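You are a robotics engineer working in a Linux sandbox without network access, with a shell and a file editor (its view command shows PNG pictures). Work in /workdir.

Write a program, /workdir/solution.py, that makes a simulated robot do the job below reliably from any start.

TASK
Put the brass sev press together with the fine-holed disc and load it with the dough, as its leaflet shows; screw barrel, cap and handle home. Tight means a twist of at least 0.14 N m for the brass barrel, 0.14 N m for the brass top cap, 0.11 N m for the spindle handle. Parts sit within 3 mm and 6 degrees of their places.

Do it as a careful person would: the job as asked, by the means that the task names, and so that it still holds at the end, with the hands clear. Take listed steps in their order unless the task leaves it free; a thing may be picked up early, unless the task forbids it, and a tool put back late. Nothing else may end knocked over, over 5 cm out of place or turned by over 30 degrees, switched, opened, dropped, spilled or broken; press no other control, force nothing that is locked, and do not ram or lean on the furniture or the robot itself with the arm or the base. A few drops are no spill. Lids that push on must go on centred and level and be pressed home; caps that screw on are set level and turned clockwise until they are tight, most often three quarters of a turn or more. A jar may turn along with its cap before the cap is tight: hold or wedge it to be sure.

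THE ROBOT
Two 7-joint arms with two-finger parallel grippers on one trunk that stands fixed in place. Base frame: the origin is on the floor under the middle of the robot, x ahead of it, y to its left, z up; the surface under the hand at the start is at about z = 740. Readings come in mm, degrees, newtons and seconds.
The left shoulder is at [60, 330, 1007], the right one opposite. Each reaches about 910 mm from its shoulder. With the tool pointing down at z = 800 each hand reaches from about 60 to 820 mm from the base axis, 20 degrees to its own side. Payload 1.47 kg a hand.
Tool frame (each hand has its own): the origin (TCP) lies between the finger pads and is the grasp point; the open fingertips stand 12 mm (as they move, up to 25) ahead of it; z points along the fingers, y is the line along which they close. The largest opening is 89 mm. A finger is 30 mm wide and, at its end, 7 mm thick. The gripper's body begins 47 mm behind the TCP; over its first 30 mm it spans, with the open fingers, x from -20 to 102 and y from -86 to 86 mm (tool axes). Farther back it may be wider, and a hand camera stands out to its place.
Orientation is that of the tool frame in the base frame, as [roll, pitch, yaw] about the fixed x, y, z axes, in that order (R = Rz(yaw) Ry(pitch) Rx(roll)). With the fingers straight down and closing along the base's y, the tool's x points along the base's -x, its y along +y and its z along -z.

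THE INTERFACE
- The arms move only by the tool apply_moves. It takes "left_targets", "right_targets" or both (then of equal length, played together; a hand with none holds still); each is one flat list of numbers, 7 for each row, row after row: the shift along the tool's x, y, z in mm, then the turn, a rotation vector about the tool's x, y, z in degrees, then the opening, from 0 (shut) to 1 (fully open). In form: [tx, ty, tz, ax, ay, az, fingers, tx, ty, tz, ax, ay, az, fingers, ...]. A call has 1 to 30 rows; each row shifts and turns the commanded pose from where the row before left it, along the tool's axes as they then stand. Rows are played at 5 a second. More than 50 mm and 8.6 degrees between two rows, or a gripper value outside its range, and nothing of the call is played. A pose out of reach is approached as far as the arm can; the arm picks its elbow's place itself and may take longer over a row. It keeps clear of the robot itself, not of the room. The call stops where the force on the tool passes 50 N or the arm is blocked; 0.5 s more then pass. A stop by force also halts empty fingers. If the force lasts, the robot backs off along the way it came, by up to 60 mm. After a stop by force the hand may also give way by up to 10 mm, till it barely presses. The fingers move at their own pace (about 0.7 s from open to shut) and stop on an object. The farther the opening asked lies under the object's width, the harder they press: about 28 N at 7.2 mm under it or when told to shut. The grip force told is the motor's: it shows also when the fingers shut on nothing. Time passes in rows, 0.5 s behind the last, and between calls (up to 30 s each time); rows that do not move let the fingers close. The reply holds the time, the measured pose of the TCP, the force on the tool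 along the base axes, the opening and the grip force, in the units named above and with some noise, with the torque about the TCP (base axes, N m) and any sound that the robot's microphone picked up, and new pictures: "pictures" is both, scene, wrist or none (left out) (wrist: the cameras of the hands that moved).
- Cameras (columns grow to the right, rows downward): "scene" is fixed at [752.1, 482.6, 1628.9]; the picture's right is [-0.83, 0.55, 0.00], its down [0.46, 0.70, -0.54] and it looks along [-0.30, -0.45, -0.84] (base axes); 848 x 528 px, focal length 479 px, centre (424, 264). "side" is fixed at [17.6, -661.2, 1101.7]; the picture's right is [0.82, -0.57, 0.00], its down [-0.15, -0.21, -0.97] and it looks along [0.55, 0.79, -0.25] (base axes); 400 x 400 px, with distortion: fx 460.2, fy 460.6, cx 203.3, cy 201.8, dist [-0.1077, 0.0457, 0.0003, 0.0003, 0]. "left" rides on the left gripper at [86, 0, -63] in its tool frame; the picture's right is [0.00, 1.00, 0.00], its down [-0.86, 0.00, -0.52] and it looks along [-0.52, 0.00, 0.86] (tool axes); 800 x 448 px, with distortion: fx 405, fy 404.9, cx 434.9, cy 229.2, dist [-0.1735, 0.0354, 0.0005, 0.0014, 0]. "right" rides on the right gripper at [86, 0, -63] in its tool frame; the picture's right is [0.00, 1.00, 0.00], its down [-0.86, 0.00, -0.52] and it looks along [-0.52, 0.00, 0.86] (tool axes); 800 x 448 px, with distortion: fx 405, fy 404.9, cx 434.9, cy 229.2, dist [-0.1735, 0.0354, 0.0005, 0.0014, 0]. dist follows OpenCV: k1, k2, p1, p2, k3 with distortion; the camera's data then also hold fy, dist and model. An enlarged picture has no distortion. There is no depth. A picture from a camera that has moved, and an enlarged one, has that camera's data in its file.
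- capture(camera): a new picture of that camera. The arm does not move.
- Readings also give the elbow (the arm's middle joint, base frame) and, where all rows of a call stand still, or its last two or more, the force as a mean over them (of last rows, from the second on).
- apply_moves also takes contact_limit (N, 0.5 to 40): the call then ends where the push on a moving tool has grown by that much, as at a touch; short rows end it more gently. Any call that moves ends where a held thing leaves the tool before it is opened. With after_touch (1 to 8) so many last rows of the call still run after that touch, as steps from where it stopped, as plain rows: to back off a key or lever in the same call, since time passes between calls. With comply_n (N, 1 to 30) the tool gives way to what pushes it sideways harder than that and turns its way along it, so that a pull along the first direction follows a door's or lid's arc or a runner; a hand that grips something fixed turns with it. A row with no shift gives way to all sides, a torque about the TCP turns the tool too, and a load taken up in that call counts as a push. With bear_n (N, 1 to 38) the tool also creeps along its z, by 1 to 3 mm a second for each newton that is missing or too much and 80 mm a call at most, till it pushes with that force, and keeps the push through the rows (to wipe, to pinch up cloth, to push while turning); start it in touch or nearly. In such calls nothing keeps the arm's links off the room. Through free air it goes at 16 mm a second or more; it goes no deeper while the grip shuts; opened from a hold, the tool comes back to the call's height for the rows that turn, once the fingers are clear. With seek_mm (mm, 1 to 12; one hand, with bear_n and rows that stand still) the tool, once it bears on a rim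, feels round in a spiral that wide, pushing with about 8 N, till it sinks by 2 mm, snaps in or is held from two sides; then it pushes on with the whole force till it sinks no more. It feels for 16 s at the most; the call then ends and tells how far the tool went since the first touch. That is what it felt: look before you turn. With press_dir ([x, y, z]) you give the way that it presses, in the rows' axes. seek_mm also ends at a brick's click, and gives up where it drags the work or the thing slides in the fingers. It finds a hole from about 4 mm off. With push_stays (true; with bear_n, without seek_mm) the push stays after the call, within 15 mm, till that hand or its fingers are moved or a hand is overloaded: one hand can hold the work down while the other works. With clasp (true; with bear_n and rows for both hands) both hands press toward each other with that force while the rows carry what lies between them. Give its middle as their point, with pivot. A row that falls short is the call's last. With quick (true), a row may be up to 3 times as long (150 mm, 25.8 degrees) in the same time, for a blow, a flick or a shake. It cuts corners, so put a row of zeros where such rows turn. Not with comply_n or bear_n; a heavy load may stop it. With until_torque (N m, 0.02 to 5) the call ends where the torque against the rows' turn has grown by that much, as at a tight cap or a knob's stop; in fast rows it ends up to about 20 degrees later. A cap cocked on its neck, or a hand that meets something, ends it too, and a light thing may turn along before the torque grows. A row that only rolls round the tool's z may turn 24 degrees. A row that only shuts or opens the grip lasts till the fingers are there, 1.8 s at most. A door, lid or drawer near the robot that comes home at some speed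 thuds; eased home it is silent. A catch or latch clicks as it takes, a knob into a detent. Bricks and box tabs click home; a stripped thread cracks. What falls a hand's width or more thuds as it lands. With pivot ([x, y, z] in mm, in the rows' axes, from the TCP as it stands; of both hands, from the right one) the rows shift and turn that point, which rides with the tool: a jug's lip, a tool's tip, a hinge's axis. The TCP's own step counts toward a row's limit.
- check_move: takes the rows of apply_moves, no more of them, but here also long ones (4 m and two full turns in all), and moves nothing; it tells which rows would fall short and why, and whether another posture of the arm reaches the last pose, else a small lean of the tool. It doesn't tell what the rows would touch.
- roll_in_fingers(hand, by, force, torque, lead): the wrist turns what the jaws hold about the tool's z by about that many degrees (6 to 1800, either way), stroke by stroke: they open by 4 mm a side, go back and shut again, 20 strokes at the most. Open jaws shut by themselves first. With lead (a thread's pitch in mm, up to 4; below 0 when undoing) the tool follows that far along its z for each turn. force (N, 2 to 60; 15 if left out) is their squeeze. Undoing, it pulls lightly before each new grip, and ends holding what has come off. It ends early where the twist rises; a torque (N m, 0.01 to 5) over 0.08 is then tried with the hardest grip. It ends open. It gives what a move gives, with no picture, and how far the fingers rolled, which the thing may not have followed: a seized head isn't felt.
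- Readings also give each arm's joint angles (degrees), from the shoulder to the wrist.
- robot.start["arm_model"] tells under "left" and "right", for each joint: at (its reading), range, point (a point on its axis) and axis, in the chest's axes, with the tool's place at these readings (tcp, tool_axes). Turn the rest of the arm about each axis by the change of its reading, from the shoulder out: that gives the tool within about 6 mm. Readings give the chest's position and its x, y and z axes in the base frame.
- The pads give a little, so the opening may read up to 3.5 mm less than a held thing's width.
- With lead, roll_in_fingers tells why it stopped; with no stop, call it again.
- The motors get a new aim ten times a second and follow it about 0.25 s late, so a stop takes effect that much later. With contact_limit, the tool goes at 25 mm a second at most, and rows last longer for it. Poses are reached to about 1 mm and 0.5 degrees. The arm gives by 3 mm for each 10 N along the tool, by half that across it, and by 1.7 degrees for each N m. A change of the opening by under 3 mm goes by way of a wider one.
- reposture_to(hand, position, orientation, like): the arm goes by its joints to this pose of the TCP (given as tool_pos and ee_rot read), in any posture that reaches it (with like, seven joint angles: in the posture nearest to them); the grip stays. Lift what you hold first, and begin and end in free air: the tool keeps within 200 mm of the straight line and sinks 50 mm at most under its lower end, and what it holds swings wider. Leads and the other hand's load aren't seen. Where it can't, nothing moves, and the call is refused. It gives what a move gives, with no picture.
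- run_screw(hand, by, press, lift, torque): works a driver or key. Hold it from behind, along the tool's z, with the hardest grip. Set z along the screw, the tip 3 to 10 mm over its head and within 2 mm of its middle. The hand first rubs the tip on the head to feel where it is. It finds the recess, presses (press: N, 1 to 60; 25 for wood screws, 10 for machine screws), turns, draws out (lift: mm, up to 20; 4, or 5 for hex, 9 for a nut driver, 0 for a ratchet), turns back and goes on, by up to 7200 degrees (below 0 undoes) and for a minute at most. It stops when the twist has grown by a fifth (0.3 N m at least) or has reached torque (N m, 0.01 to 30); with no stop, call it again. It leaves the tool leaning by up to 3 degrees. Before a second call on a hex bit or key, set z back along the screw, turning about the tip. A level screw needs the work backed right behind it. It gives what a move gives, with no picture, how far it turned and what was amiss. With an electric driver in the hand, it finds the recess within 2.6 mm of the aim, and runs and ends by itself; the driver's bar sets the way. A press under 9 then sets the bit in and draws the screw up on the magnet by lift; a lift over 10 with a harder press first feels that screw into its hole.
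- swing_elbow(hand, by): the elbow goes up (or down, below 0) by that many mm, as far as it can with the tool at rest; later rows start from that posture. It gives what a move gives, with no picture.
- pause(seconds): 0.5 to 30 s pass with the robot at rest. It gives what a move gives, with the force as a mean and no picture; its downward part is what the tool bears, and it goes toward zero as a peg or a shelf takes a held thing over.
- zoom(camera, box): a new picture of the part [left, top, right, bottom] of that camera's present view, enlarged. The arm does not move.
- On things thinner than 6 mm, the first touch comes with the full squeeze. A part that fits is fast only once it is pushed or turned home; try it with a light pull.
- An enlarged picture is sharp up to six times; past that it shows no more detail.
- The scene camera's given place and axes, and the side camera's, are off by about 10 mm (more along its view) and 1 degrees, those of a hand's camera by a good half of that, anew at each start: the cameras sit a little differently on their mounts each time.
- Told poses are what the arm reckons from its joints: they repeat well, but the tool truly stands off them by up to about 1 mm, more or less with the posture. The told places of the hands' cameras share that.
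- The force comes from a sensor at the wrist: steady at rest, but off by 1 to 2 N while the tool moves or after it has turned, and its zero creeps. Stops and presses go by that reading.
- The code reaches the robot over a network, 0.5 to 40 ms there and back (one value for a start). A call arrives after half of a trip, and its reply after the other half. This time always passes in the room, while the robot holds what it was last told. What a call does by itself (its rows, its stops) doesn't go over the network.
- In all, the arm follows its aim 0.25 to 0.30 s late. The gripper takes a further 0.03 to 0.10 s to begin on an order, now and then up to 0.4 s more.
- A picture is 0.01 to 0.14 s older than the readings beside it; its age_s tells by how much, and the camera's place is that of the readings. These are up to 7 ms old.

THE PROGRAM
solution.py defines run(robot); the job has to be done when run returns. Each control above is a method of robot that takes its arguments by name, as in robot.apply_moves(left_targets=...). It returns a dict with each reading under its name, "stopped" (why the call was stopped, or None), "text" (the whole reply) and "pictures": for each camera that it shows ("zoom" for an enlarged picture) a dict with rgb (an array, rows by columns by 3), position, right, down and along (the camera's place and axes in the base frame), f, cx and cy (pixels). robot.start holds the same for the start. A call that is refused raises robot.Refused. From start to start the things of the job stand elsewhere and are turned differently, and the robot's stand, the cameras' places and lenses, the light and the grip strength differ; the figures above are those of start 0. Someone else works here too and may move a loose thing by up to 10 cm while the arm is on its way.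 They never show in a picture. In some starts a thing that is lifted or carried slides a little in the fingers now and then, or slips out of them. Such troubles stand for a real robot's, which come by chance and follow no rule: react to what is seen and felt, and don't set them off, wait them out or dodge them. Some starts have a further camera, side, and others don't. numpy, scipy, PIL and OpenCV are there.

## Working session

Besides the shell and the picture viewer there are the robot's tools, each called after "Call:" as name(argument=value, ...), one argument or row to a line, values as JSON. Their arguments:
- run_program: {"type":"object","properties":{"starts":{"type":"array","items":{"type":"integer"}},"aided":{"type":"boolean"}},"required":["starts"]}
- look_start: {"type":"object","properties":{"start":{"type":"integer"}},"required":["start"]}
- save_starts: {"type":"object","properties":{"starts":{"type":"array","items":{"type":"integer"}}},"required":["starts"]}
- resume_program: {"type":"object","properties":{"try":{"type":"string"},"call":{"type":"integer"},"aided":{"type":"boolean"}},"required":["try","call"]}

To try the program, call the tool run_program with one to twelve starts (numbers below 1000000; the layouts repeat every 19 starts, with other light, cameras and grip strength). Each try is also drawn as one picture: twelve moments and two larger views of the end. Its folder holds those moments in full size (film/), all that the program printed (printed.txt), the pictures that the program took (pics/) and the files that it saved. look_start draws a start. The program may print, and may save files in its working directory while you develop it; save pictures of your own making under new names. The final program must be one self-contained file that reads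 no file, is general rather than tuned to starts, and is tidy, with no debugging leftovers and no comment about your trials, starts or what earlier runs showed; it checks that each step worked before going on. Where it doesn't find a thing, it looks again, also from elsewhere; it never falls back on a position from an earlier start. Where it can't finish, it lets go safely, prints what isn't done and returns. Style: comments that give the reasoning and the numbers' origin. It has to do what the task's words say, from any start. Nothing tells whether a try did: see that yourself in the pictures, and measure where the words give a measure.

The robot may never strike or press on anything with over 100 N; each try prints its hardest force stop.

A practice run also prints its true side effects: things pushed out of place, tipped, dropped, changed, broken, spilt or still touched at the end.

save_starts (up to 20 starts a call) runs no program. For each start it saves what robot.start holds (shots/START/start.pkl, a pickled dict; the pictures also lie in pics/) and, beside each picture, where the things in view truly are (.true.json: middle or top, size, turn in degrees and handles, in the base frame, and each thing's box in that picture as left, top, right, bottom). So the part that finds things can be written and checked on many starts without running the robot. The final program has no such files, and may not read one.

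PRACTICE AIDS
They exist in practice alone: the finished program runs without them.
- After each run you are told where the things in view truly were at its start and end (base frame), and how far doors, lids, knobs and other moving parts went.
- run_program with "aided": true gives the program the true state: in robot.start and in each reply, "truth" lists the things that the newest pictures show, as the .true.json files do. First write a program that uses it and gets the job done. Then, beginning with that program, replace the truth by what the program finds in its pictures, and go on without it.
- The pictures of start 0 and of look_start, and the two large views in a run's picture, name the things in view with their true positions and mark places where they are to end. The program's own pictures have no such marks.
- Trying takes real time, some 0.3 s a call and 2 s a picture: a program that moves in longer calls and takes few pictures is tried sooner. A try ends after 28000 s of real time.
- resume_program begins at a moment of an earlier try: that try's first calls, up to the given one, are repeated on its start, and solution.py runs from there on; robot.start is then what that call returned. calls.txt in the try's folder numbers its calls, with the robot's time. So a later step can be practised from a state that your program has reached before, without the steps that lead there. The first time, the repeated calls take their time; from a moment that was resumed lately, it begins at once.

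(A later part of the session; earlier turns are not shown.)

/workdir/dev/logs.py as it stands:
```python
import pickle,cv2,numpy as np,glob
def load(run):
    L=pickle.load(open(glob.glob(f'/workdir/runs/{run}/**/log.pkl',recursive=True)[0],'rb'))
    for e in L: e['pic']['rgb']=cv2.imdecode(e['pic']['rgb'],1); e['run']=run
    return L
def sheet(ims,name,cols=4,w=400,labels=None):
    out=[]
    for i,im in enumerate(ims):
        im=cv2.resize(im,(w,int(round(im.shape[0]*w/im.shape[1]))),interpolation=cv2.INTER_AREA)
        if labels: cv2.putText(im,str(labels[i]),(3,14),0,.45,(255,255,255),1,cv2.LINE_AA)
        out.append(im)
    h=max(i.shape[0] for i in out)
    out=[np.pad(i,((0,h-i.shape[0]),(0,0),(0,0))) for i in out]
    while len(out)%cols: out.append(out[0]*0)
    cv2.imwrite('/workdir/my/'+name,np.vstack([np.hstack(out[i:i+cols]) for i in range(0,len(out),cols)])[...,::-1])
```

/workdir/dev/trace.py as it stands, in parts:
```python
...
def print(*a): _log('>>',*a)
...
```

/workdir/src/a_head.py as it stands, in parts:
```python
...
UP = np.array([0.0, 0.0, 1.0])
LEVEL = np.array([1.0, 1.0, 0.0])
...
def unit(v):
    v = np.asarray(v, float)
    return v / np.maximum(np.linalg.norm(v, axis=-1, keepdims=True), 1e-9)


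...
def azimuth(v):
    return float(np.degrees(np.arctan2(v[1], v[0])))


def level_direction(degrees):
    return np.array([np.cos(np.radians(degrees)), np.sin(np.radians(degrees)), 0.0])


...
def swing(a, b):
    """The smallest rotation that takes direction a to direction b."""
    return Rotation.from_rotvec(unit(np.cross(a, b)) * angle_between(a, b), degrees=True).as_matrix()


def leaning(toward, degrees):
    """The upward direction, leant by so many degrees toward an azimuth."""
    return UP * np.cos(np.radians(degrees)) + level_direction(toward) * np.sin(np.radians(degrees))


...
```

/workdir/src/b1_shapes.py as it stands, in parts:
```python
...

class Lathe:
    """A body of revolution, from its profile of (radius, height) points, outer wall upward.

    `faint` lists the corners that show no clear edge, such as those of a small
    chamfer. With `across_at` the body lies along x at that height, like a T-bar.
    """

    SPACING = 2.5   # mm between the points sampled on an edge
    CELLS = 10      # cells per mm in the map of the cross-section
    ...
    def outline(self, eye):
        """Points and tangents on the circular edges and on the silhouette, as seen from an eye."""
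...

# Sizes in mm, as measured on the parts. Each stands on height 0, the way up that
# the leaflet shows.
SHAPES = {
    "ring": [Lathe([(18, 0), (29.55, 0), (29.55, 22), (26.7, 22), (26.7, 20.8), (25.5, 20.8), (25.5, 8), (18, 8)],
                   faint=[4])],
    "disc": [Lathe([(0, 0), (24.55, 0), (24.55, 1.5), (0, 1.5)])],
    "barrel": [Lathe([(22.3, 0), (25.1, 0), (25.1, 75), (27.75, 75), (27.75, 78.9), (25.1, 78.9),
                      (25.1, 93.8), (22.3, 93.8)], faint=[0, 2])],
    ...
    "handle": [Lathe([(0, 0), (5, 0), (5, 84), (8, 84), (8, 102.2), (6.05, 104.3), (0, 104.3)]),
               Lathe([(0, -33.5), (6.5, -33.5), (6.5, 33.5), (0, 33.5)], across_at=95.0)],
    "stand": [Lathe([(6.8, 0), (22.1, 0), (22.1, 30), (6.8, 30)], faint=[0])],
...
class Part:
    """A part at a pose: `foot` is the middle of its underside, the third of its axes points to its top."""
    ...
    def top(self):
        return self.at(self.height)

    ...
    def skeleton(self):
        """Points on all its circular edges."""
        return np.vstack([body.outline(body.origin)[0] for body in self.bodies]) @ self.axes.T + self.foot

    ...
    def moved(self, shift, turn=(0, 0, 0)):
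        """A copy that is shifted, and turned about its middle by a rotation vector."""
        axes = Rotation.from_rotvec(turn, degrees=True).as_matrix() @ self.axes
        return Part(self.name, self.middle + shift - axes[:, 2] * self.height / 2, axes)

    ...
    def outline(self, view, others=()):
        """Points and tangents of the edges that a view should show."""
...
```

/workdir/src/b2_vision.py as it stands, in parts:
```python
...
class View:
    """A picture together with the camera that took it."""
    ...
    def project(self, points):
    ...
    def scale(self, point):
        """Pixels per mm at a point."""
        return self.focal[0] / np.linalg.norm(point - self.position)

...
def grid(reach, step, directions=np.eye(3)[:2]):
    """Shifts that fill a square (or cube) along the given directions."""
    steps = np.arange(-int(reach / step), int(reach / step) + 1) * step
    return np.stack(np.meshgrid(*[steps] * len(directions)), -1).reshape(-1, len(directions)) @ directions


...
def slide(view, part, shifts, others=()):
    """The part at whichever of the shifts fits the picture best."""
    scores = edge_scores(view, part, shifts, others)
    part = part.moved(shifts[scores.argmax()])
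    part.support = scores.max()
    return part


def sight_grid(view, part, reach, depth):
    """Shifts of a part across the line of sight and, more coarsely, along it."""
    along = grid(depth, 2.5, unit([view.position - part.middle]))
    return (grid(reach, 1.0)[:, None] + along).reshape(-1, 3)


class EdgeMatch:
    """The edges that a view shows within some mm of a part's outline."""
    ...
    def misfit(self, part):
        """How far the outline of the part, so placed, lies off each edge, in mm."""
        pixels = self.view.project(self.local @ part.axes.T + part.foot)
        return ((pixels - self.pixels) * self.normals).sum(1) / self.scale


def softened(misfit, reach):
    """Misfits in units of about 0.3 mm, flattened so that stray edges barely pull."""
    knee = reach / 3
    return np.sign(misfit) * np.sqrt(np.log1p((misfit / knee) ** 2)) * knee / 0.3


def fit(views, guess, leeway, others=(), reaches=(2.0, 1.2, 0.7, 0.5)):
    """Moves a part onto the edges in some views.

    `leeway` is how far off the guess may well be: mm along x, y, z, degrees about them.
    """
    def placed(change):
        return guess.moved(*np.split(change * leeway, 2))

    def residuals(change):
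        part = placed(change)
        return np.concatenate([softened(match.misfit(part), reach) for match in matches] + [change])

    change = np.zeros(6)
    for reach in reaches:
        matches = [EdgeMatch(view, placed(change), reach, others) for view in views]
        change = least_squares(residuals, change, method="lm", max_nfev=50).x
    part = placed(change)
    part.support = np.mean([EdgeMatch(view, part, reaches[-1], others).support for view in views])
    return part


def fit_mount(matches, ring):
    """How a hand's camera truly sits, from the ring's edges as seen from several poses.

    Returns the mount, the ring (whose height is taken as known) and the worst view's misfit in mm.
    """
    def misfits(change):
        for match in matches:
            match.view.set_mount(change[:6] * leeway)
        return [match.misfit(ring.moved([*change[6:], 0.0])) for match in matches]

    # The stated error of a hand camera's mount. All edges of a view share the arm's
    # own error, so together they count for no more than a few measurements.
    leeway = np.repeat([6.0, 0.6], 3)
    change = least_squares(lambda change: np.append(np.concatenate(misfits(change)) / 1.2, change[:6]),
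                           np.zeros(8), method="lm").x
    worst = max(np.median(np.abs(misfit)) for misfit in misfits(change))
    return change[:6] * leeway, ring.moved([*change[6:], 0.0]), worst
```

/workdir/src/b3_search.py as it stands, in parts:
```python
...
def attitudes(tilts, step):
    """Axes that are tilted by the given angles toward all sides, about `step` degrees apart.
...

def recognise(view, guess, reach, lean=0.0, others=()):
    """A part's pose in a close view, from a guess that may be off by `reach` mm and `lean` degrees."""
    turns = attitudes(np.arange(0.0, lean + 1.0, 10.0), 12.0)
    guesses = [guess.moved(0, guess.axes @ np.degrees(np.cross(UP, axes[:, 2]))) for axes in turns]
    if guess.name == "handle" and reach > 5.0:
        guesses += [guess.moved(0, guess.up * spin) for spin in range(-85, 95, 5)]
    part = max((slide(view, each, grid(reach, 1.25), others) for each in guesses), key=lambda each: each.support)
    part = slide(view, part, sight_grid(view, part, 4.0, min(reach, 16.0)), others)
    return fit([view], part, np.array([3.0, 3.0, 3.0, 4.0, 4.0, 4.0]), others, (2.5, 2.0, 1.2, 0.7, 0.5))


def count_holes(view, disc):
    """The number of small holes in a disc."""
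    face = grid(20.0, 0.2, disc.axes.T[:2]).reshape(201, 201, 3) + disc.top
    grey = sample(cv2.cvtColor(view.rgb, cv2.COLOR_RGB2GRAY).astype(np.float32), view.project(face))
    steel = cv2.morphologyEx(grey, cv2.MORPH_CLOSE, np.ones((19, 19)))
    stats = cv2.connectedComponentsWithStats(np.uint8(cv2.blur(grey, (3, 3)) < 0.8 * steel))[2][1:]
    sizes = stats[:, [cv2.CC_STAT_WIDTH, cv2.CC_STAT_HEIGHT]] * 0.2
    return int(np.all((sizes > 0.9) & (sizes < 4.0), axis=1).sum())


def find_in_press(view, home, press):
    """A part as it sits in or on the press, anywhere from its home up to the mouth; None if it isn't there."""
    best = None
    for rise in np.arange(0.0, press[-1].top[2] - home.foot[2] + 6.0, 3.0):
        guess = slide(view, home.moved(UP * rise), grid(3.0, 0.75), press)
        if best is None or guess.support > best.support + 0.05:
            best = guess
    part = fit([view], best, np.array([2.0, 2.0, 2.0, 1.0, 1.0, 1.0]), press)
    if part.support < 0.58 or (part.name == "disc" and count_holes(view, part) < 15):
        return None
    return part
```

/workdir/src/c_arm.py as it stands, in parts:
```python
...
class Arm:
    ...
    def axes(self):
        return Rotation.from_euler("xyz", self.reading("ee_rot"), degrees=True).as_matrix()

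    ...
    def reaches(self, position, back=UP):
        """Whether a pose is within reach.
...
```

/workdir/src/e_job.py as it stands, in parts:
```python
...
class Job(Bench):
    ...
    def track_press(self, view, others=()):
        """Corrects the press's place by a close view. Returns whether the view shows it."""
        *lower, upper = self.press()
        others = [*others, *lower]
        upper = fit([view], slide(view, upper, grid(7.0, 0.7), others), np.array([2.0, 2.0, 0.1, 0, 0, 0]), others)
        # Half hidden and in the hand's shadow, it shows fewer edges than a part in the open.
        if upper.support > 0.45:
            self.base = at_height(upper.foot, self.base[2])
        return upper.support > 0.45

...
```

```bash
cd /workdir && cat > dev/tr.py <<'E'
# helpers to reload the views of a traced run
import types,json,os
from logs import *
for f in sorted(glob.glob('/workdir/src/[a-e]*.py')): exec(open(f).read())
np.set_printoptions(precision=2,suppress=True,linewidth=170)
class Run:
    def __init__(s,name):
        s.dir=glob.glob('/workdir/runs/'+name)[0]; s.t=pickle.load(open(s.dir+'/trace.pkl','rb'))
        s.pics=sorted([p for p in glob.glob(s.dir+'/pics/*.png') if not os.path.basename(p).startswith('000')],key=lambda p:int(os.path.basename(p).split('_')[0]))
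        s.V={v['n']:(v,p) for v,p in zip(s.t['views'],s.pics[len(s.pics)-len(s.t['views']):])}
    def view(s,n):
        v,p=s.V[n]; pic=dict(v['pic'],rgb=cv2.imread(p)[...,::-1])
        return View(pic,types.SimpleNamespace(**{k:v[k] for k in('position','axes','width','mount')}))
    def recs(s,n): return [(Part(*g),r,l,[Part(*x) for x in o],Part(*p)) for m,g,r,l,o,p in s.t['recs'] if m==n]
def draw(v,parts,up=1):
    im=cv2.resize(v.rgb,None,fx=up,fy=up,interpolation=cv2.INTER_CUBIC)
    for p,c in zip(parts,[(255,0,255),(0,255,0),(0,255,255),(255,0,0)]*9):
        pts,_=p.outline(v,[q for q in parts if q is not p]); uv=(v.project(pts)+.5)*up-.5
        for u in uv: cv2.circle(im,tuple(np.round(u*16).astype(int)),24,c,-1,cv2.LINE_AA,4)
    return im
def show(items,name='s.png',cols=3,w=400):
    ims=[];lab=[]
    for run,n in items:
        r=Run(run); v=r.view(n); R=r.recs(n); ims.append(draw(v,[R[0][4]] if R else [])); lab.append('%s %d'%(run,n))
    sheet(ims,name,cols,w,lab)
E
cd dev && python -c "
from tr import *
r=Run('020_start1'); print(len(r.pics),len(r.V),r.pics[:3])
show([('020_start1',79),('020_start1',211),('020_start2',93),('020_start5',89)],cols=4,w=380)
"; awk '$1>=83 && $1<=100' ../runs/020_start5/trace.txt | cut -c1-150; sed -n 203,209p ../runs/020_start1/calls.txt | cut -c1-200
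```

```text
136 136 ['/workdir/runs/020_start1/pics/007_right.png', '/workdir/runs/020_start1/pics/008_zoom.png', '/workdir/runs/020_start1/pics/011_zoom.png']
83 159s inspect disc[554.9,28.3,773.5] t0 s0.80 e[2.9,0.3,1.3]
83 159s >> The disc is in.
83 159s -- install barrel
85 161s   rec barrel[417.4,95.7,749.8] t0 s0.83 e[-0.5,-0.2,-0.3]
89 166s   rec barrel[411.5,101.2,753.8] t1 s0.03 e[-28.1,86.1,3.7]
89 166s >> Trying the barrel again: the barrel is no longer between the fingers
91 169s -- install barrel
93 171s inspect None
95 173s   rec barrel[433.6,68.2,740.3] t12 s0.07 e[-14.0,57.5,-10.9]
95 173s -- search_for barrel
97 173s   rec barrel[438.8,15.4,750.5] t0 s0.89 e[-0.1,-0.5,0.4]
99 176s   rec barrel[438.4,16.1,749.9] t0 s0.85 e[-0.5,0.1,-0.2]
203 305.7 s apply_moves
204 306.4 s apply_moves
205 307.8 s apply_moves
206 309.8 s apply_moves
207 312.8 s apply_moves
208 314.0 s apply_moves
209 314.9 s apply_moves
```

View /workdir/my/s.png

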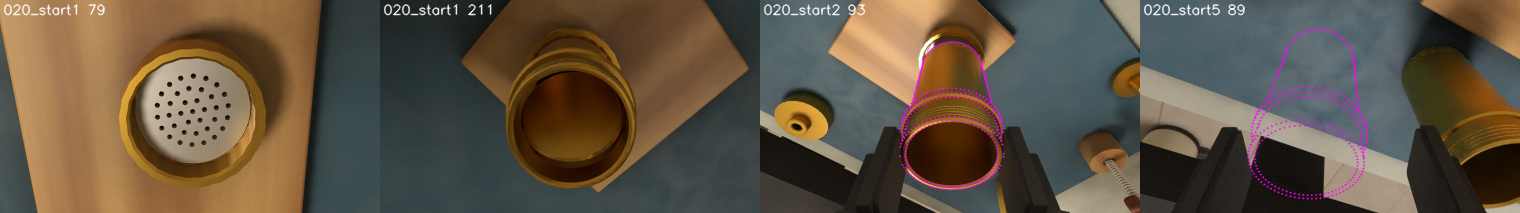

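```bash
cd /workdir/dev && python -c "
from tr import *
s=pickle.load(open('../shots/0/start.pkl','rb')); m=s['arm_model']['right']
for k in m: print(k,np.round(m[k],2).tolist())
r=Run('020_start2'); v=r.view(93); g,re,l,o,p=r.recs(93)[0]
print(v.focal,v.scale(g.middle),g.foot,p.foot,p.tilt)
for q in (g,p):
  f=fit([v],q,np.array([3,3,3,4,4,4.]),(),(2.5,2,1.2,.7,.5)); print(f.foot,f.tilt,f.support)
  f=fit([v],q,np.array([3,3,3,4,4,4.]),(),(1.2,1.2,1.2,.7,.7,.5)); print(f.foot,f.tilt,f.support)
sheet([draw(v,[x],2)[:,500:1150] for x in (g,p)],'s.png',2,650)
"; grep -B1 -A12 'install handle' ../runs/020_start6/trace.txt | cut -c1-120; grep 'rec handle' ../runs/020_start[56]/trace.txt | head -24| cut -c1-140
```

```text
at [58.78, -27.57, -21.58, 121.87, -9.89, 84.16, -139.57]
range [[-175.0, 175.0], [-116.0, 118.0], [-175.0, 175.0], [-3.0, 181.0], [-175.0, 175.0], [-95.0, 178.0], [-175.0, 175.0]]
point [[60.0, -330.0, 0.0], [60.0, -330.0, 0.0], [-10.3, -446.0, 259.7], [28.7, -418.9, 282.3], [302.4, -202.8, 323.1], [302.4, -202.8, 323.1], [360.1, -153.5, 226.1]]
axis [[0.0, 0.0, 1.0], [-0.86, 0.52, 0.0], [-0.24, -0.4, 0.89], [-0.63, 0.76, 0.17], [0.76, 0.65, -0.1], [-0.65, 0.76, -0.0], [-0.0, -0.0, -1.0]]
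284 436s >> The cap is home, twisted with 0.24 N m.
284 436s -- install handle
284 436s -- search_for handle
297 575s   rec handle[481.9,-189.4,751.2] t1 s0.66 e[-0.2,2.1,1.3]
298 575s   rec handle[481.9,-189.5,751.3] t1 s0.66 e[-0.2,2.0,1.5]
312 758s   rec handle[481.2,-190.6,752.0] t1 s0.68 e[-0.0,1.6,2.2]
314 772s   rec handle[480.9,-189.5,751.3] t0 s0.84 e[-0.8,2.6,1.5]
318 779s   rec handle[481.2,-192.0,750.2] t1 s0.83 e[-0.9,1.1,0.3]
326 786s close_on right 16.00 [-1.4,0.4,106.6] w29
326 786s -- bring_to_press
329 791s   rec handle[454.2,82.0,898.2] t1 s0.79 e[-1.2,1.5,0.4]
329 791s measure_fit True [0.5,0.4,105.9] ring[453.1,83.3,764.8] t0 s0.00 e[-0.9,2.3,0.8]
331 795s lower_into True [452.9,82.5,976.8] 13.00
331 795s -- screw_home handle
../runs/020_start5/trace.txt:36 69s   rec handle[585.8,-258.0,749.8] t1 s0.65 e[0.5,1.3,-0.0]
../runs/020_start5/trace.txt:296 502s   rec handle[584.9,-259.5,751.0] t0 s0.67 e[-0.2,0.1,1.2]
../runs/020_start5/trace.txt:299 520s   rec handle[585.0,-260.9,749.3] t1 s0.83 e[0.1,-0.4,-0.6]
../runs/020_start5/trace.txt:303 526s   rec handle[584.9,-261.2,750.0] t1 s0.80 e[-0.1,-0.5,0.1]
../runs/020_start5/trace.txt:314 538s   rec handle[550.4,28.3,899.0] t1 s0.77 e[-0.1,-0.6,0.2]
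../runs/020_start5/trace.txt:326 554s   rec handle[548.8,29.0,870.4] t1 s0.81 e[0.2,0.0,0.5]
../runs/020_start5/trace.txt:328 557s   rec handle[549.3,27.4,870.4] t0 s0.81 e[0.1,-0.2,0.5]
../runs/020_start5/trace.txt:342 575s   rec handle[548.7,28.4,869.9] t1 s0.81 e[0.1,-0.4,1.1]
../runs/020_start5/trace.txt:344 578s   rec handle[549.6,27.2,869.4] t1 s0.83 e[0.3,-0.4,0.5]
../runs/020_start5/trace.txt:356 593s   rec handle[549.1,28.1,868.8] t1 s0.80 e[0.5,-0.5,-0.1]
../runs/020_start5/trace.txt:358 596s   rec handle[549.8,26.6,868.9] t1 s0.80 e[0.3,-0.6,0.0]
../runs/020_start5/trace.txt:370 612s   rec handle[549.0,28.4,868.2] t1 s0.81 e[0.1,-0.1,0.3]
../runs/020_start5/trace.txt:372 615s   rec handle[549.6,27.3,868.1] t1 s0.82 e[0.5,-0.3,0.2]
../runs/020_start5/trace.txt:386 632s   rec handle[548.8,29.3,867.4] t1 s0.80 e[0.2,0.4,0.5]
../runs/020_start5/trace.txt:388 635s   rec handle[550.0,26.9,867.2] t1 s0.81 e[0.6,-0.4,0.3]
../runs/020_start5/trace.txt:404 654s   rec handle[548.4,29.1,866.6] t1 s0.83 e[0.0,0.2,0.7]
../runs/020_start5/trace.txt:406 657s   rec handle[550.2,26.6,866.2] t1 s0.81 e[0.8,-0.8,0.4]
../runs/020_start5/trace.txt:423 677s   rec handle[548.9,29.0,865.9] t1 s0.80 e[-0.8,0.2,0.1]
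../runs/020_start5/trace.txt:425 680s   rec handle[549.8,26.7,866.2] t1 s0.81 e[-0.5,-0.5,0.3]
../runs/020_start5/trace.txt:437 695s   rec handle[548.8,28.9,865.1] t1 s0.80 e[-0.8,-0.0,0.2]
../runs/020_start5/trace.txt:439 698s   rec handle[549.7,27.4,865.4] t1 s0.81 e[-0.6,-0.1,0.6]
../runs/020_start5/trace.txt:451 714s   rec handle[548.7,28.9,864.6] t1 s0.82 e[-0.9,0.3,0.7]
../runs/020_start5/trace.txt:453 716s   rec handle[549.9,27.3,864.4] t1 s0.83 e[-0.3,-0.3,0.6]
../runs/020_start5/trace.txt:468 735s   rec handle[548.5,29.3,863.7] t1 s0.80 e[-1.0,0.3,-0.1]Traceback (most recent call last):
  File "<string>", line 4, in <module>
    for k in m: print(k,np.round(m[k],2).tolist())
                        ~~~~~~~~^^^^^^^^
    return _wrapfunc(a, 'round', decimals=decimals, out=out)
    return _wrapit(obj, method, *args, **kwds)
    result = getattr(arr, method)(*args, **kwds)
numpy._core._exceptions._UFuncOutputCastingError: Cannot cast ufunc 'multiply' output from dtype('float64') to dtype('bool') with casting rule 'same_kind'
```

View /workdir/my/s.png

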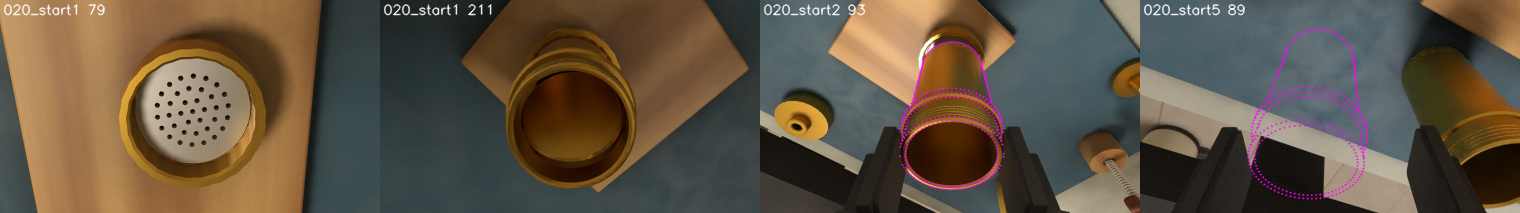

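```bash
cd /workdir/dev && python -c "
from tr import *
s=pickle.load(open('../shots/0/start.pkl','rb')); m=s['arm_model']['right']
print({k:m[k] for k in list(m)[4:]})
r=Run('020_start2'); v=r.view(93); g,re,l,o,p=r.recs(93)[0]
print(v.focal,v.scale(g.middle),g.foot,p.foot,p.tilt,v.tool[0],g.top,p.top)
F=[]
for q in (g,p):
  f=fit([v],q,np.array([3,3,3,4,4,4.]),(),(2.5,2,1.2,.7,.5)); print(f.foot,f.tilt,f.support); F.append(f)
  f=fit([v],q,np.array([3,3,3,4,4,4.]),(),(1.2,1.2,1.2,.7,.7,.5)); print(f.foot,f.tilt,f.support)
r6=Run('020_start6'); v6=r6.view(297)
sheet([draw(v,[x],2)[:,450:1150] for x in (F[0],p)]+[draw(v6,[r6.recs(297)[0][4]],2)[:,450:1150]],'s.png',3,520)
"
```

```text
{'slides': [False, False, False, False, False, False, False], 'tcp': [360.1, -153.7, 76.3], 'tool_axes': [[-1.0, -0.001, 0.0002], [-0.001, 1.0, -0.0011], [-0.0002, -0.0012, -1.0]]}
[469.3 469.3] 3.178117271232967 [507.85 -27.38 800.12] [508.66 -27.92 797.31] 0.9475226075795278 [509.2 -27.9 905.9] [508.77 -28.18 893.91] [509.91 -27.   891.1 ]
[509.11 -27.34 799.45] 0.3277886120012485 0.43373493975903615
[513.31 -24.1  804.4 ] 0.8306857920808665 0.19461077844311378
[508.17 -28.21 796.16] 0.6588175939554616 0.8267477203647416
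[508.29 -28.07 796.23] 0.6137485479505842 0.8313253012048193
```

View /workdir/my/s.png

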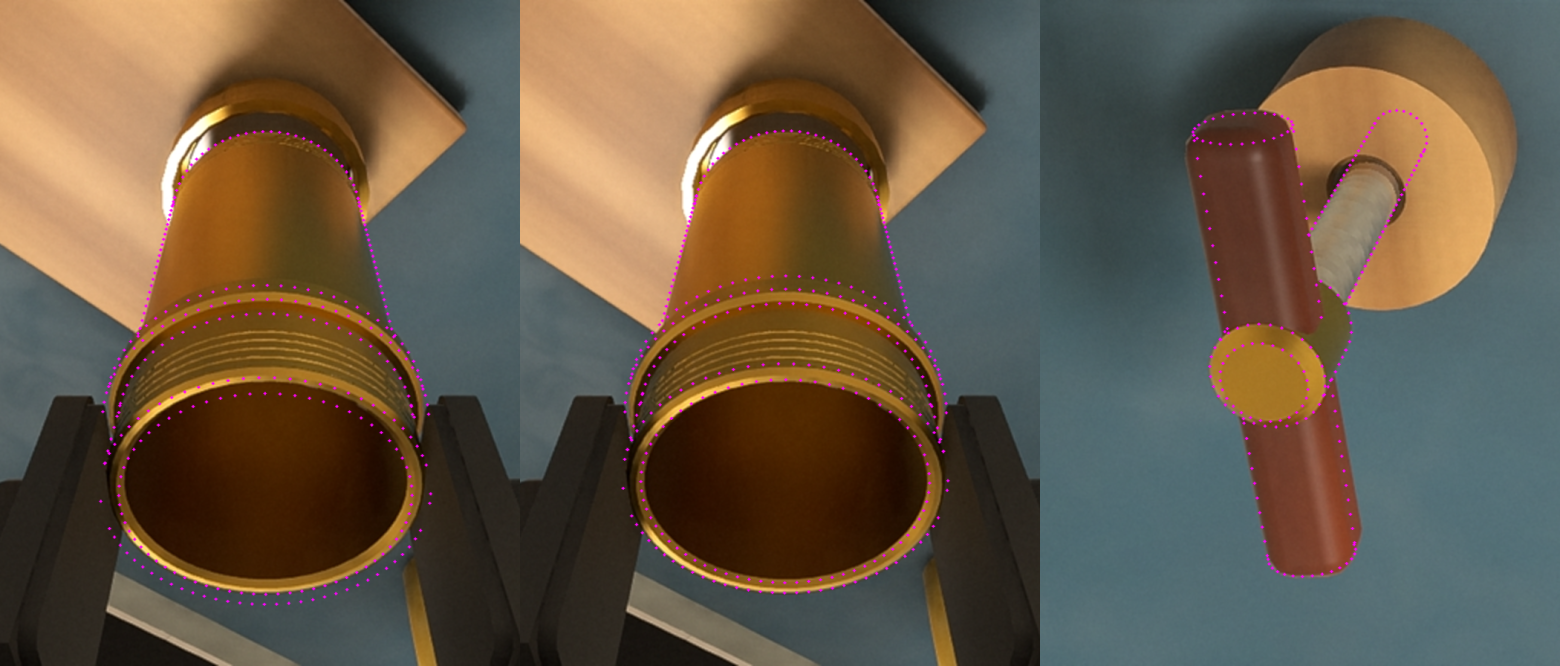

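View /workdir/runs/020_start2/film.png

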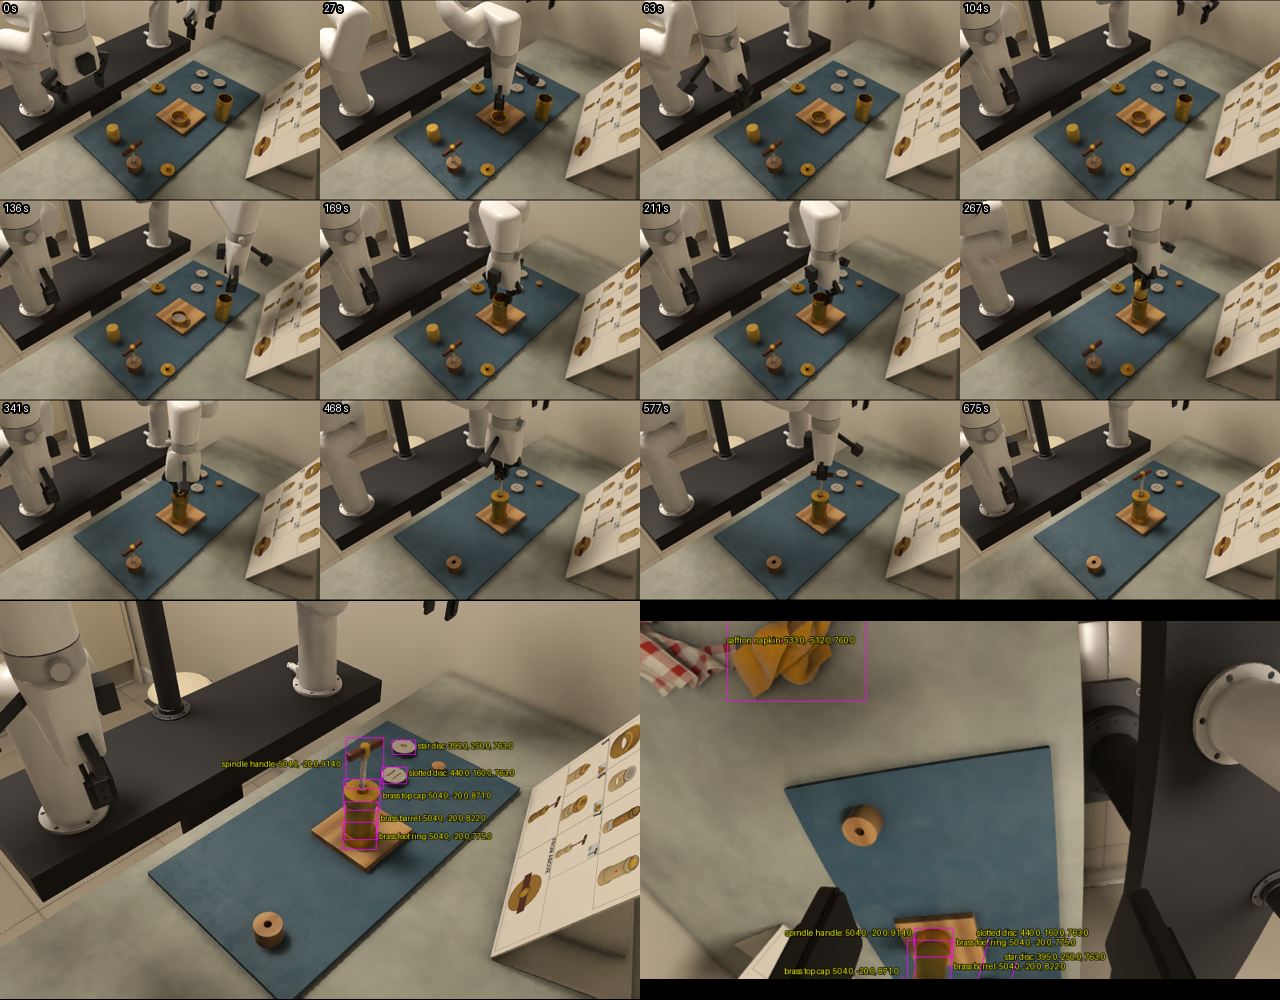

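```bash
cd /workdir/dev && cat >> tr.py <<'E'
def draw_support(v,p,others=(),up=2):
    im=cv2.resize(v.rgb,None,fx=up,fy=up,interpolation=cv2.INTER_CUBIC)
    m=EdgeMatch(v,p,0.5,others)
    for pts,c in ((p.outline(v,others)[0],(255,0,0)),(m.local@p.axes.T+p.foot,(0,255,0))):
        uv=(v.project(pts)+.5)*up-.5
        if c[0]: U=uv
        for u in uv: cv2.circle(im,tuple(np.round(u*16).astype(int)),40,c,-1,cv2.LINE_AA,4)
    c=(U.min(0)+U.max(0))/2; h=np.ptp(U,axis=0).max()*.56
    return cv2.getRectSubPix(im,(int(2*h),int(2*h)),tuple(c))
E
python -c "
from tr import *
I=[]
for run,n in (('020_start6',314),('020_start5',296),('020_start2',274),('020_start2',280)):
  r=Run(run); v=r.view(n); g,re,l,o,p=r.recs(n)[0]; I.append(draw_support(v,p,o))
sheet(I,'s2.png',4,400)
"
```

```text
(no output)
```

View /workdir/my/s2.png

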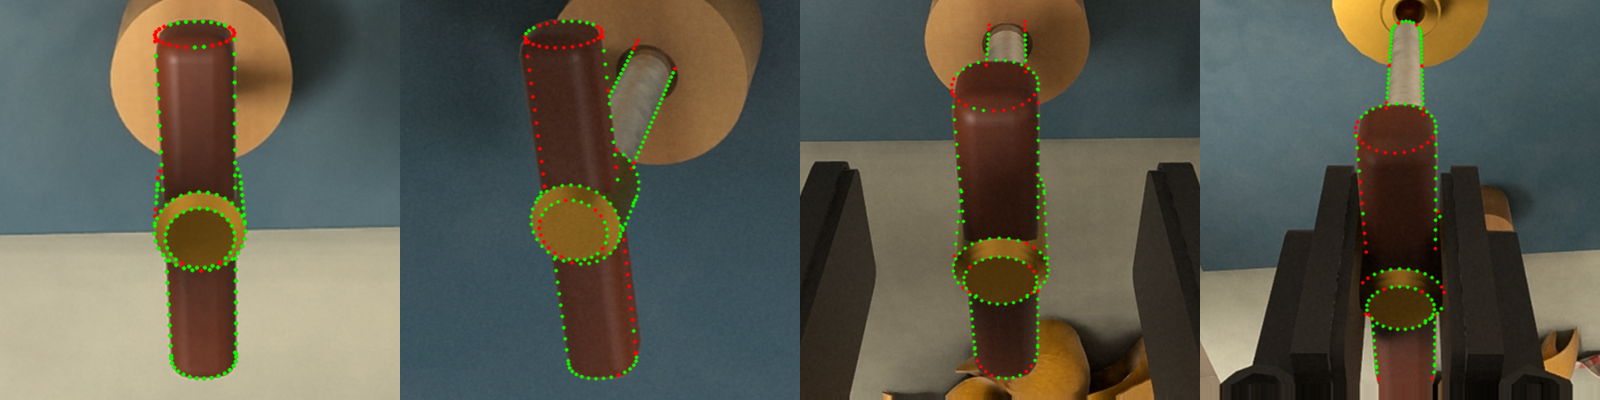

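```bash
cd /workdir && python - <<'E'
s=open('src/b1_shapes.py').read()
a=s.index('class Lathe'); b=s.index('# Sizes in mm')
s=s[:a]+'''EDGE_SPACING = 2.5      # mm between the points sampled on an edge


class Lathe:
    """A body of revolution, from its profile of (radius, height) points, outer wall upward.

    `faint` lists the corners that show no clear edge, such as those of a small chamfer.
    """

    CELLS = 10      # cells per mm in the map of the cross-section

    def __init__(self, profile, faint=()):
        self.profile = np.array(profile, float)
        cells = np.round((self.profile + 1.0) * self.CELLS).astype(np.int32)
        cells[self.profile[:, 0] == 0, 0] = 0
        section = cv2.fillPoly(np.zeros(cells.max(0)[::-1] + self.CELLS, np.uint8), [cells], 1)
        # Shaved by 0.3 mm so that a body doesn't hide its own outline.
        self.section = cv2.erode(section, np.ones((7, 7), np.uint8)) > 0
        self.skin = np.array([
            level_direction(angle) * radius + UP * height
            for index, (radius, height) in enumerate(self.profile) if radius and index not in faint
            for angle in np.linspace(0, 360, int(2 * np.pi * radius / EDGE_SPACING) + 12, endpoint=False)])

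    def outline(self, eye):
        """Points and tangents on the circular edges and on the silhouette, as seen from an eye."""
        points, tangents = [self.skin], [unit(np.cross(UP, self.skin))]
        for (radius, low), (_, high) in zip(self.profile, self.profile[1:]):
            if high - low > 4.0 and np.hypot(*eye[:2]) > radius:
                heights = np.arange(low + 1.0, high - 0.9, EDGE_SPACING)
                spread = np.degrees(np.arccos(radius / np.hypot(*eye[:2])))
                for side in (-spread, spread):
                    points.append(level_direction(azimuth(eye) + side) * radius + np.outer(heights, UP))
                    tangents.append(np.tile(UP, (len(heights), 1)))
        return np.vstack(points), np.vstack(tangents)

    def contains(self, points):
        rows, columns = self.section.shape
        column = np.clip((np.hypot(points[..., 0], points[..., 1]) + 1.0) * self.CELLS, 0, columns - 1)
        row = np.clip((points[..., 2] + 1.0) * self.CELLS, 0, rows - 1)
        return self.section[row.astype(int), column.astype(int)]


class Bar:
    """A square bar with rounded edges that lies along x at some height."""

    def __init__(self, height, length, width, rounding):
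        self.middle = UP * height
        self.core = np.array([length, width, width]) / 2 - rounding
        self.rounding = rounding
        ball = np.array([leaning(side, tilt) for tilt in range(9, 180, 18) for side in range(9, 360, 18)])
        self.skin = self.middle + np.sign(ball) * self.core + ball * rounding

    def outline(self, eye):
        """Points and tangents on the silhouette, as seen from an eye."""
        rays = (self.skin - eye) @ swing(UP, self.middle - eye)
        hull = cv2.convexHull(np.float32(rays[:, :2] / rays[:, 2:]), returnPoints=False).ravel()
        loop = self.skin[np.append(hull, hull[0])]
        sides = np.diff(loop, axis=0)
        lengths = np.append(0.0, np.cumsum(np.linalg.norm(sides, axis=1)))
        steps = np.arange(0.0, lengths[-1], EDGE_SPACING / 2)
        side = np.searchsorted(lengths, steps, side="right") - 1
        tangents = unit(sides[side])
        return loop[side] + tangents * (steps - lengths[side])[:, None], tangents

    def contains(self, points):
        beyond = np.maximum(np.abs(points - self.middle) - self.core, 0.0)
        return np.linalg.norm(beyond, axis=-1) < self.rounding - 0.4


'''+s[b:]
s=s.replace('''Lathe([(0, -33.5), (6.5, -33.5), (6.5, 33.5), (0, 33.5)], across_at=95.0)]''','Bar(height=95.0, length=70.0, width=12.5, rounding=3.5)]')
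s=s.replace('''        """Points on all its circular edges."""
        return np.vstack([body.outline(body.origin)[0] for body in self.bodies]) @ self.axes.T + self.foot''','''        """Points on all its edges."""
        return np.vstack([body.skin for body in self.bodies]) @ self.axes.T + self.foot''')
open('src/b1_shapes.py','w').write(s)
E
cd dev && cat > bar.py <<'E'
from tr import *
D=[]
for run in ('020_start1','020_start2','020_start5','020_start6'):
    r=Run(run); ns=[n for n,g,*_ in r.t['recs'] if g[0]=='handle']
    for n in ns[:6]+ns[8:10]:
        g,re,l,o,p=r.recs(n)[0]; D.append((r.view(n),p,o))
def score(par,h=None):
    SHAPES['handle'][1]=b=Bar(*par)
    return np.array([fit([v],p,np.array([3,3,3,4,4,4.]),o,(1.5,1,.5)).support for v,p,o in D])
par=[95,70,12.5,3.5]; best=score(par).mean(); print(best)
for step in (.5,.25):
  for i in (0,1,2,3)*2:
    for d in (step,-step):
        q=list(par); q[i]+=d; s=score(q).mean()
        if s>best: best,par=s,q; break
print(par,best,score(par))
E
time python bar.py
```

```text
0.8903858437553853
[95.25, 69.5, 12.5, 3.25] 0.9151013558922665 [0.91 0.91 0.95 0.89 0.83 0.93 0.94 0.94 0.94 0.88 0.91 0.94 0.92 0.85 0.92 0.92 0.91 0.92 0.91 0.91 0.94 0.94 0.94 0.91 0.93]
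real	0m37.013s
user	0m36.812s
sys	0m0.396s
```

```bash
cd /workdir && sed -i 's/Bar(height=95.0, length=70.0, width=12.5, rounding=3.5)/Bar(height=95.2, length=69.6, width=12.5, rounding=3.3)/' src/b1_shapes.py && cd dev && cat > reg.py <<'E'
from tr import *
import time,sys
from collections import defaultdict
rng=np.random.default_rng(0); D=[]
for run in sys.argv[1:]:
    r=Run(run); seen=defaultdict(int)
    for n,g,re,l,o,p in r.t['recs']:
        v=r.V[n][0]; d=np.linalg.norm(p[1]-v['position']); key=(g[0],re,l,int(d/100))
        if seen[key]: continue
        v=r.view(n); o=[Part(*x) for x in o]; p=fit([v],Part(*p),np.array([3,3,3,4,4,4.]),o)
        if p.support>.72: seen[key]+=1; D.append((run,n,v,p,re,l,o))
t=time.time(); S=defaultdict(list); bad=[]
for run,n,v,p,re,l,o in D:
    for k in range(3):
        sh=rng.uniform(-1,1,3)*[.7*re,.7*re,min(re,8)]; tu=unit(rng.normal(size=3)*LEVEL)*rng.uniform(0,l+4) if p.name!='ring' else np.zeros(3)
        q=recognise(v,p.moved(sh,tu),re,l,o); ok=q.support>p.support-.06
        S[p.name].append(ok)
        if not ok: bad.append('%s/%d %s r%d l%d %.2f/%.2f'%(run[9:],n,p.name,re,l,q.support,p.support))
print({k:'%d/%d'%(sum(v),len(v)) for k,v in S.items()},'%.2fs each'%((time.time()-t)/len(D)/3)); print('; '.join(bad[:25]))
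E
python reg.py 020_start2 020_start5 020_start6
```

```text
{'ring': '33/33', 'disc': '43/45', 'cap': '45/45', 'barrel': '33/48', 'dough': '31/33', 'piston': '36/36', 'handle': '38/45'} 0.18s each
2/26 disc r16 l10 0.73/0.97; 2/78 barrel r16 l20 0.59/0.87; 2/78 barrel r16 l20 0.70/0.87; 2/82 barrel r5 l0 0.69/0.88; 2/82 barrel r5 l0 0.74/0.88; 2/93 barrel r4 l0 0.41/0.83; 2/280 handle r4 l0 0.64/0.83; 2/291 handle r8 l0 0.77/0.93; 5/27 disc r16 l10 0.83/0.98; 5/32 dough r16 l10 0.73/0.81; 5/36 handle r16 l10 0.80/0.88; 5/85 barrel r16 l20 0.75/0.84; 5/85 barrel r16 l20 0.74/0.84; 5/85 barrel r16 l20 0.74/0.84; 5/97 barrel r16 l10 0.68/0.84; 5/110 barrel r4 l0 0.61/0.81; 5/122 barrel r8 l0 0.63/0.84; 5/299 handle r16 l20 0.86/0.94; 6/29 barrel r16 l10 0.65/0.89; 6/29 barrel r16 l10 0.58/0.89; 6/84 barrel r16 l20 0.54/0.83; 6/84 barrel r16 l20 0.72/0.83; 6/154 dough r16 l20 0.74/0.89; 6/314 handle r16 l20 0.82/0.95; 6/339 handle r8 l0 0.82/0.93
```

```bash
cd /workdir && python - <<'E'
s=open('src/b3_search.py').read()
a=s.index('def recognise'); b=s.index('def count_holes')
s=s[:a]+'''def best_of(parts):
    return max(parts, key=lambda part: part.support)


def recognise(view, guess, reach, lean=0.0, others=()):
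    """A part's pose in a close view, from a guess that may be off by `reach` mm and `lean` degrees."""
    turns = attitudes(np.arange(0.0, lean + 1.0, 10.0), 12.0)
    guesses = [guess.moved(0, guess.axes @ np.degrees(np.cross(UP, axes[:, 2]))) for axes in turns]
    if guess.name == "handle" and reach > 10.0:
        guesses += [guess.moved(0, guess.up * spin) for spin in range(-85, 95, 5)]
    part = best_of(slide(view, each, grid(reach, 1.25), others) for each in guesses)
    part = slide(view, part, sight_grid(view, part, 4.0, min(reach + 4.0, 16.0)), others)
    leeway = np.repeat([3.0, 4.0], 3)
    part = fit(view, part, leeway, others, (2.5, 2.0, 1.2, 0.7, 0.5))
    # A rim's two edges lie 3 mm apart, and a fit may lock onto the wrong one; a hop of that size frees it.
    for _ in range(4):
        if not 0.35 < part.support < 0.92:
            break
        hops = 3.0 * np.array([part.up, unit(view.position - part.top), view.axes[:, 1]])
        hopped = best_of(fit(view, part.moved(hop), leeway, others) for hop in (0, *hops, *-hops))
        gain, part = hopped.support - part.support, best_of([part, hopped])
        if gain < 0.03:
            break
    return part


'''+s[b:]
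s=s.replace("fit([view], best","fit(view, best")
open('src/b3_search.py','w').write(s)
s=open('src/b2_vision.py').read()
a=s.index('def fit(views'); b=s.index('def fit_mount')
s=s[:a]+'''def fit(view, guess, leeway, others=(), reaches=(2.0, 1.2, 0.7, 0.5)):
    """Moves a part onto the edges in a view.

    `leeway` is how far off the guess may well be: mm along x, y, z, degrees about them.
    """
    def placed(change):
        return guess.moved(*np.split(change * leeway, 2))

    def residuals(change):
        return np.append(softened(match.misfit(placed(change)), reach), change)

    change = np.zeros(6)
    for reach in reaches:
        match = EdgeMatch(view, placed(change), reach, others)
        change = least_squares(residuals, change, method="lm", max_nfev=50).x
    part = placed(change)
    part.support = EdgeMatch(view, part, reaches[-1], others).support
    return part


'''+s[b:]
open('src/b2_vision.py','w').write(s)
E
sed -i 's/fit(\[view\], slide/fit(view, slide/' src/e_job.py; cd dev; sed -i 's/fit(\[v\],/fit(v,/' reg.py; python reg.py 020_start2 020_start5 020_start6; python -m cProfile -s tottime reg.py 020_start2 | head -22 | cut -c1-130
```

```text
{'ring': '33/33', 'disc': '45/45', 'cap': '45/45', 'barrel': '39/48', 'dough': '33/33', 'piston': '36/36', 'handle': '40/45'} 0.50s each
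2/78 barrel r16 l20 0.63/0.87; 2/78 barrel r16 l20 0.74/0.87; 2/93 barrel r4 l0 0.63/0.83; 2/280 handle r4 l0 0.64/0.83; 2/291 handle r8 l0 0.77/0.93; 5/85 barrel r16 l20 0.76/0.84; 5/85 barrel r16 l20 0.75/0.84; 5/85 barrel r16 l20 0.76/0.84; 5/122 barrel r8 l0 0.63/0.84; 6/84 barrel r16 l20 0.59/0.83; 6/84 barrel r16 l20 0.72/0.83; 6/314 handle r16 l20 0.82/0.95; 6/339 handle r8 l0 0.82/0.93; 6/339 handle r8 l0 0.81/0.93
{'ring': '9/9', 'disc': '15/15', 'cap': '15/15', 'barrel': '12/15', 'dough': '9/9', 'piston': '12/12', 'handle': '13/15'} 0.66s ea
2/78 barrel r16 l20 0.63/0.87; 2/78 barrel r16 l20 0.74/0.87; 2/93 barrel r4 l0 0.63/0.83; 2/280 handle r4 l0 0.64/0.83; 2/291 han
         25854791 function calls (25806127 primitive calls) in 63.386 seconds

   Ordered by: internal time

   ncalls  tottime  percall  cumtime  percall filename:lineno(function)
   222852    7.079    0.000   10.074    0.000 <string>:44(project)
   829616    6.291    0.000    6.291    0.000 {method 'reduce' of 'numpy.ufunc' objects}
   213612    3.731    0.000    6.056    0.000 <string>:132(moved)
   208964    2.455    0.000    9.604    0.000 <string>:151(misfit)
     5292    2.369    0.000    2.848    0.001 <string>:42(contains)
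      777    2.126    0.003   11.441    0.015 <string>:96(edge_scores)
     3472    2.058    0.001   10.212    0.003 <string>:141(outline)
     6167    2.006    0.000    2.006    0.000 {remap}
   208964    1.796    0.000    1.796    0.000 <string>:157(softened)
   223719    1.663    0.000    1.877    0.000 shape_base.py:380(stack)
   211659    1.630    0.000    3.886    0.000 _shape_base_impl.py:749(array_split)
     2695    1.292    0.000   13.662    0.005 <string>:125(__init__)
     5292    1.281    0.000    5.060    0.001 <string>:137(contains)
     8085    1.078    0.000    2.545    0.000 <string>:136(<genexpr>)
    29697    0.937    0.000   24.867    0.001 _numdiff.py:663(_dense_difference)
```

```bash
cd /workdir && python - <<'E'
s=open('src/b2_vision.py').read()
a=s.index('def softened'); b=s.index('def fit_mount')
s=s[:a]+'''def fit(view, guess, leeway, others=(), reaches=(2.0, 1.2, 0.7, 0.5)):
    """Moves a part onto the edges in a view, which are sought within ever fewer mm.

    `leeway` is how far off the guess may well be: mm along x, y, z, degrees about them.
    """
    def placed(change):
        return guess.moved(*np.split(change * leeway, 2))

    change = np.zeros(6)
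    for reach in reaches:
        match = EdgeMatch(view, placed(change), reach, others)
        misfit = match.misfit(placed(change))
        slopes = np.array([match.misfit(placed(change + 0.01 * step)) - misfit for step in np.eye(6)]) / 0.01
        misfit -= change @ slopes
        for _ in range(12):
            # An edge is good to about 0.3 mm; one that lies far off is a stray and barely pulls.
            pulls = slopes / 0.3 ** 2 / (1 + (3 * (misfit + change @ slopes) / reach) ** 2)
            change = -np.linalg.solve(pulls @ slopes.T + np.eye(6), pulls @ misfit)
    part = placed(change)
    part.support = EdgeMatch(view, part, reaches[-1], others).support
    return part


'''+s[b:]
open('src/b2_vision.py','w').write(s)
s=open('src/b3_search.py').read()
a=s.index("    # A rim's two edges"); b=s.index('def count_holes')
s=s[:a]+'''    # A rim's two edges lie 3 mm apart, and a fit may lock onto the wrong one. A hop of
    # that size frees it, or a swing of its foot about its top.
    for _ in range(4):
        if not 0.35 < part.support < 0.92:
            break
        hops = [part.moved(3.0 * side * way) for side in (-1, 1)
                for way in (part.up, unit(view.position - part.top), view.axes[:, 1])]
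        hops += [part.moved(np.cross(part.up, np.radians(turn)) * part.height / 2, turn)
                 for turn in (*part.axes.T[:2] * 4.0, *part.axes.T[:2] * -4.0)]
        hopped = best_of(fit(view, hop, leeway, others) for hop in hops)
        gain, part = hopped.support - part.support, best_of([part, hopped])
        if gain < 0.03:
            break
    return part


'''+s[b:]
open('src/b3_search.py','w').write(s)
E
cd dev; python reg.py 020_start2 020_start5 020_start6 020_start1
```

```text
{'ring': '45/45', 'disc': '57/57', 'cap': '48/48', 'barrel': '51/63', 'dough': '45/45', 'piston': '48/48', 'handle': '47/48'} 0.40s each
2/78 barrel r16 l20 0.67/0.86; 2/78 barrel r16 l20 0.72/0.86; 2/93 barrel r4 l0 0.61/0.83; 2/280 handle r4 l0 0.67/0.83; 5/85 barrel r16 l20 0.76/0.83; 5/85 barrel r16 l20 0.75/0.83; 5/85 barrel r16 l20 0.76/0.83; 5/122 barrel r8 l0 0.66/0.84; 6/29 barrel r16 l10 0.60/0.89; 6/84 barrel r16 l20 0.58/0.82; 6/84 barrel r16 l20 0.75/0.82; 1/102 barrel r16 l20 0.68/0.85; 1/102 barrel r16 l20 0.79/0.85
```

```bash
cd /workdir/dev; sed -i "s|q.support,p.support))|q.support,p.support)+' top%s foot%s'%((q.top-p.top).round(0)@v.tool[1].round(1),(q.foot-p.foot).round(0)@v.tool[1].round(1))); I.append(draw_support(v,q,o,1))|; s/bad=\[\]/bad=[]; I=[]/" reg.py; echo "if I: sheet(I[:8],'s.png',4,330)" >> reg.py; python reg.py 020_start2 020_start6
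```

```text
{'ring': '21/21', 'disc': '30/30', 'cap': '30/30', 'barrel': '24/30', 'dough': '21/21', 'piston': '24/24', 'handle': '29/30'} 0.36s each
2/78 barrel r16 l20 0.67/0.86 top[ 2.8 -0.4  0. ] foot[-12.8   0.4  -1. ]; 2/78 barrel r16 l20 0.72/0.86 top[5.2 1.4 1. ] foot[-35.6  -9.2  -9. ]; 2/93 barrel r4 l0 0.61/0.83 top[-3.   0.2  2. ] foot[0. 0. 2.]; 2/280 handle r4 l0 0.67/0.83 top[0. 0. 0.] foot[ 1.6 -4.2  0. ]; 6/84 barrel r16 l20 0.76/0.82 top[3.  0.3 1. ] foot[-27.   -2.7  -5. ]; 6/84 barrel r16 l20 0.56/0.82 top[-4.1  0.6  8. ] foot[-16.5   3.4   7. ]; 6/84 barrel r16 l20 0.74/0.82 top[ 6.1 -0.4 -2. ] foot[-31.5   1.9  -9. ]
```

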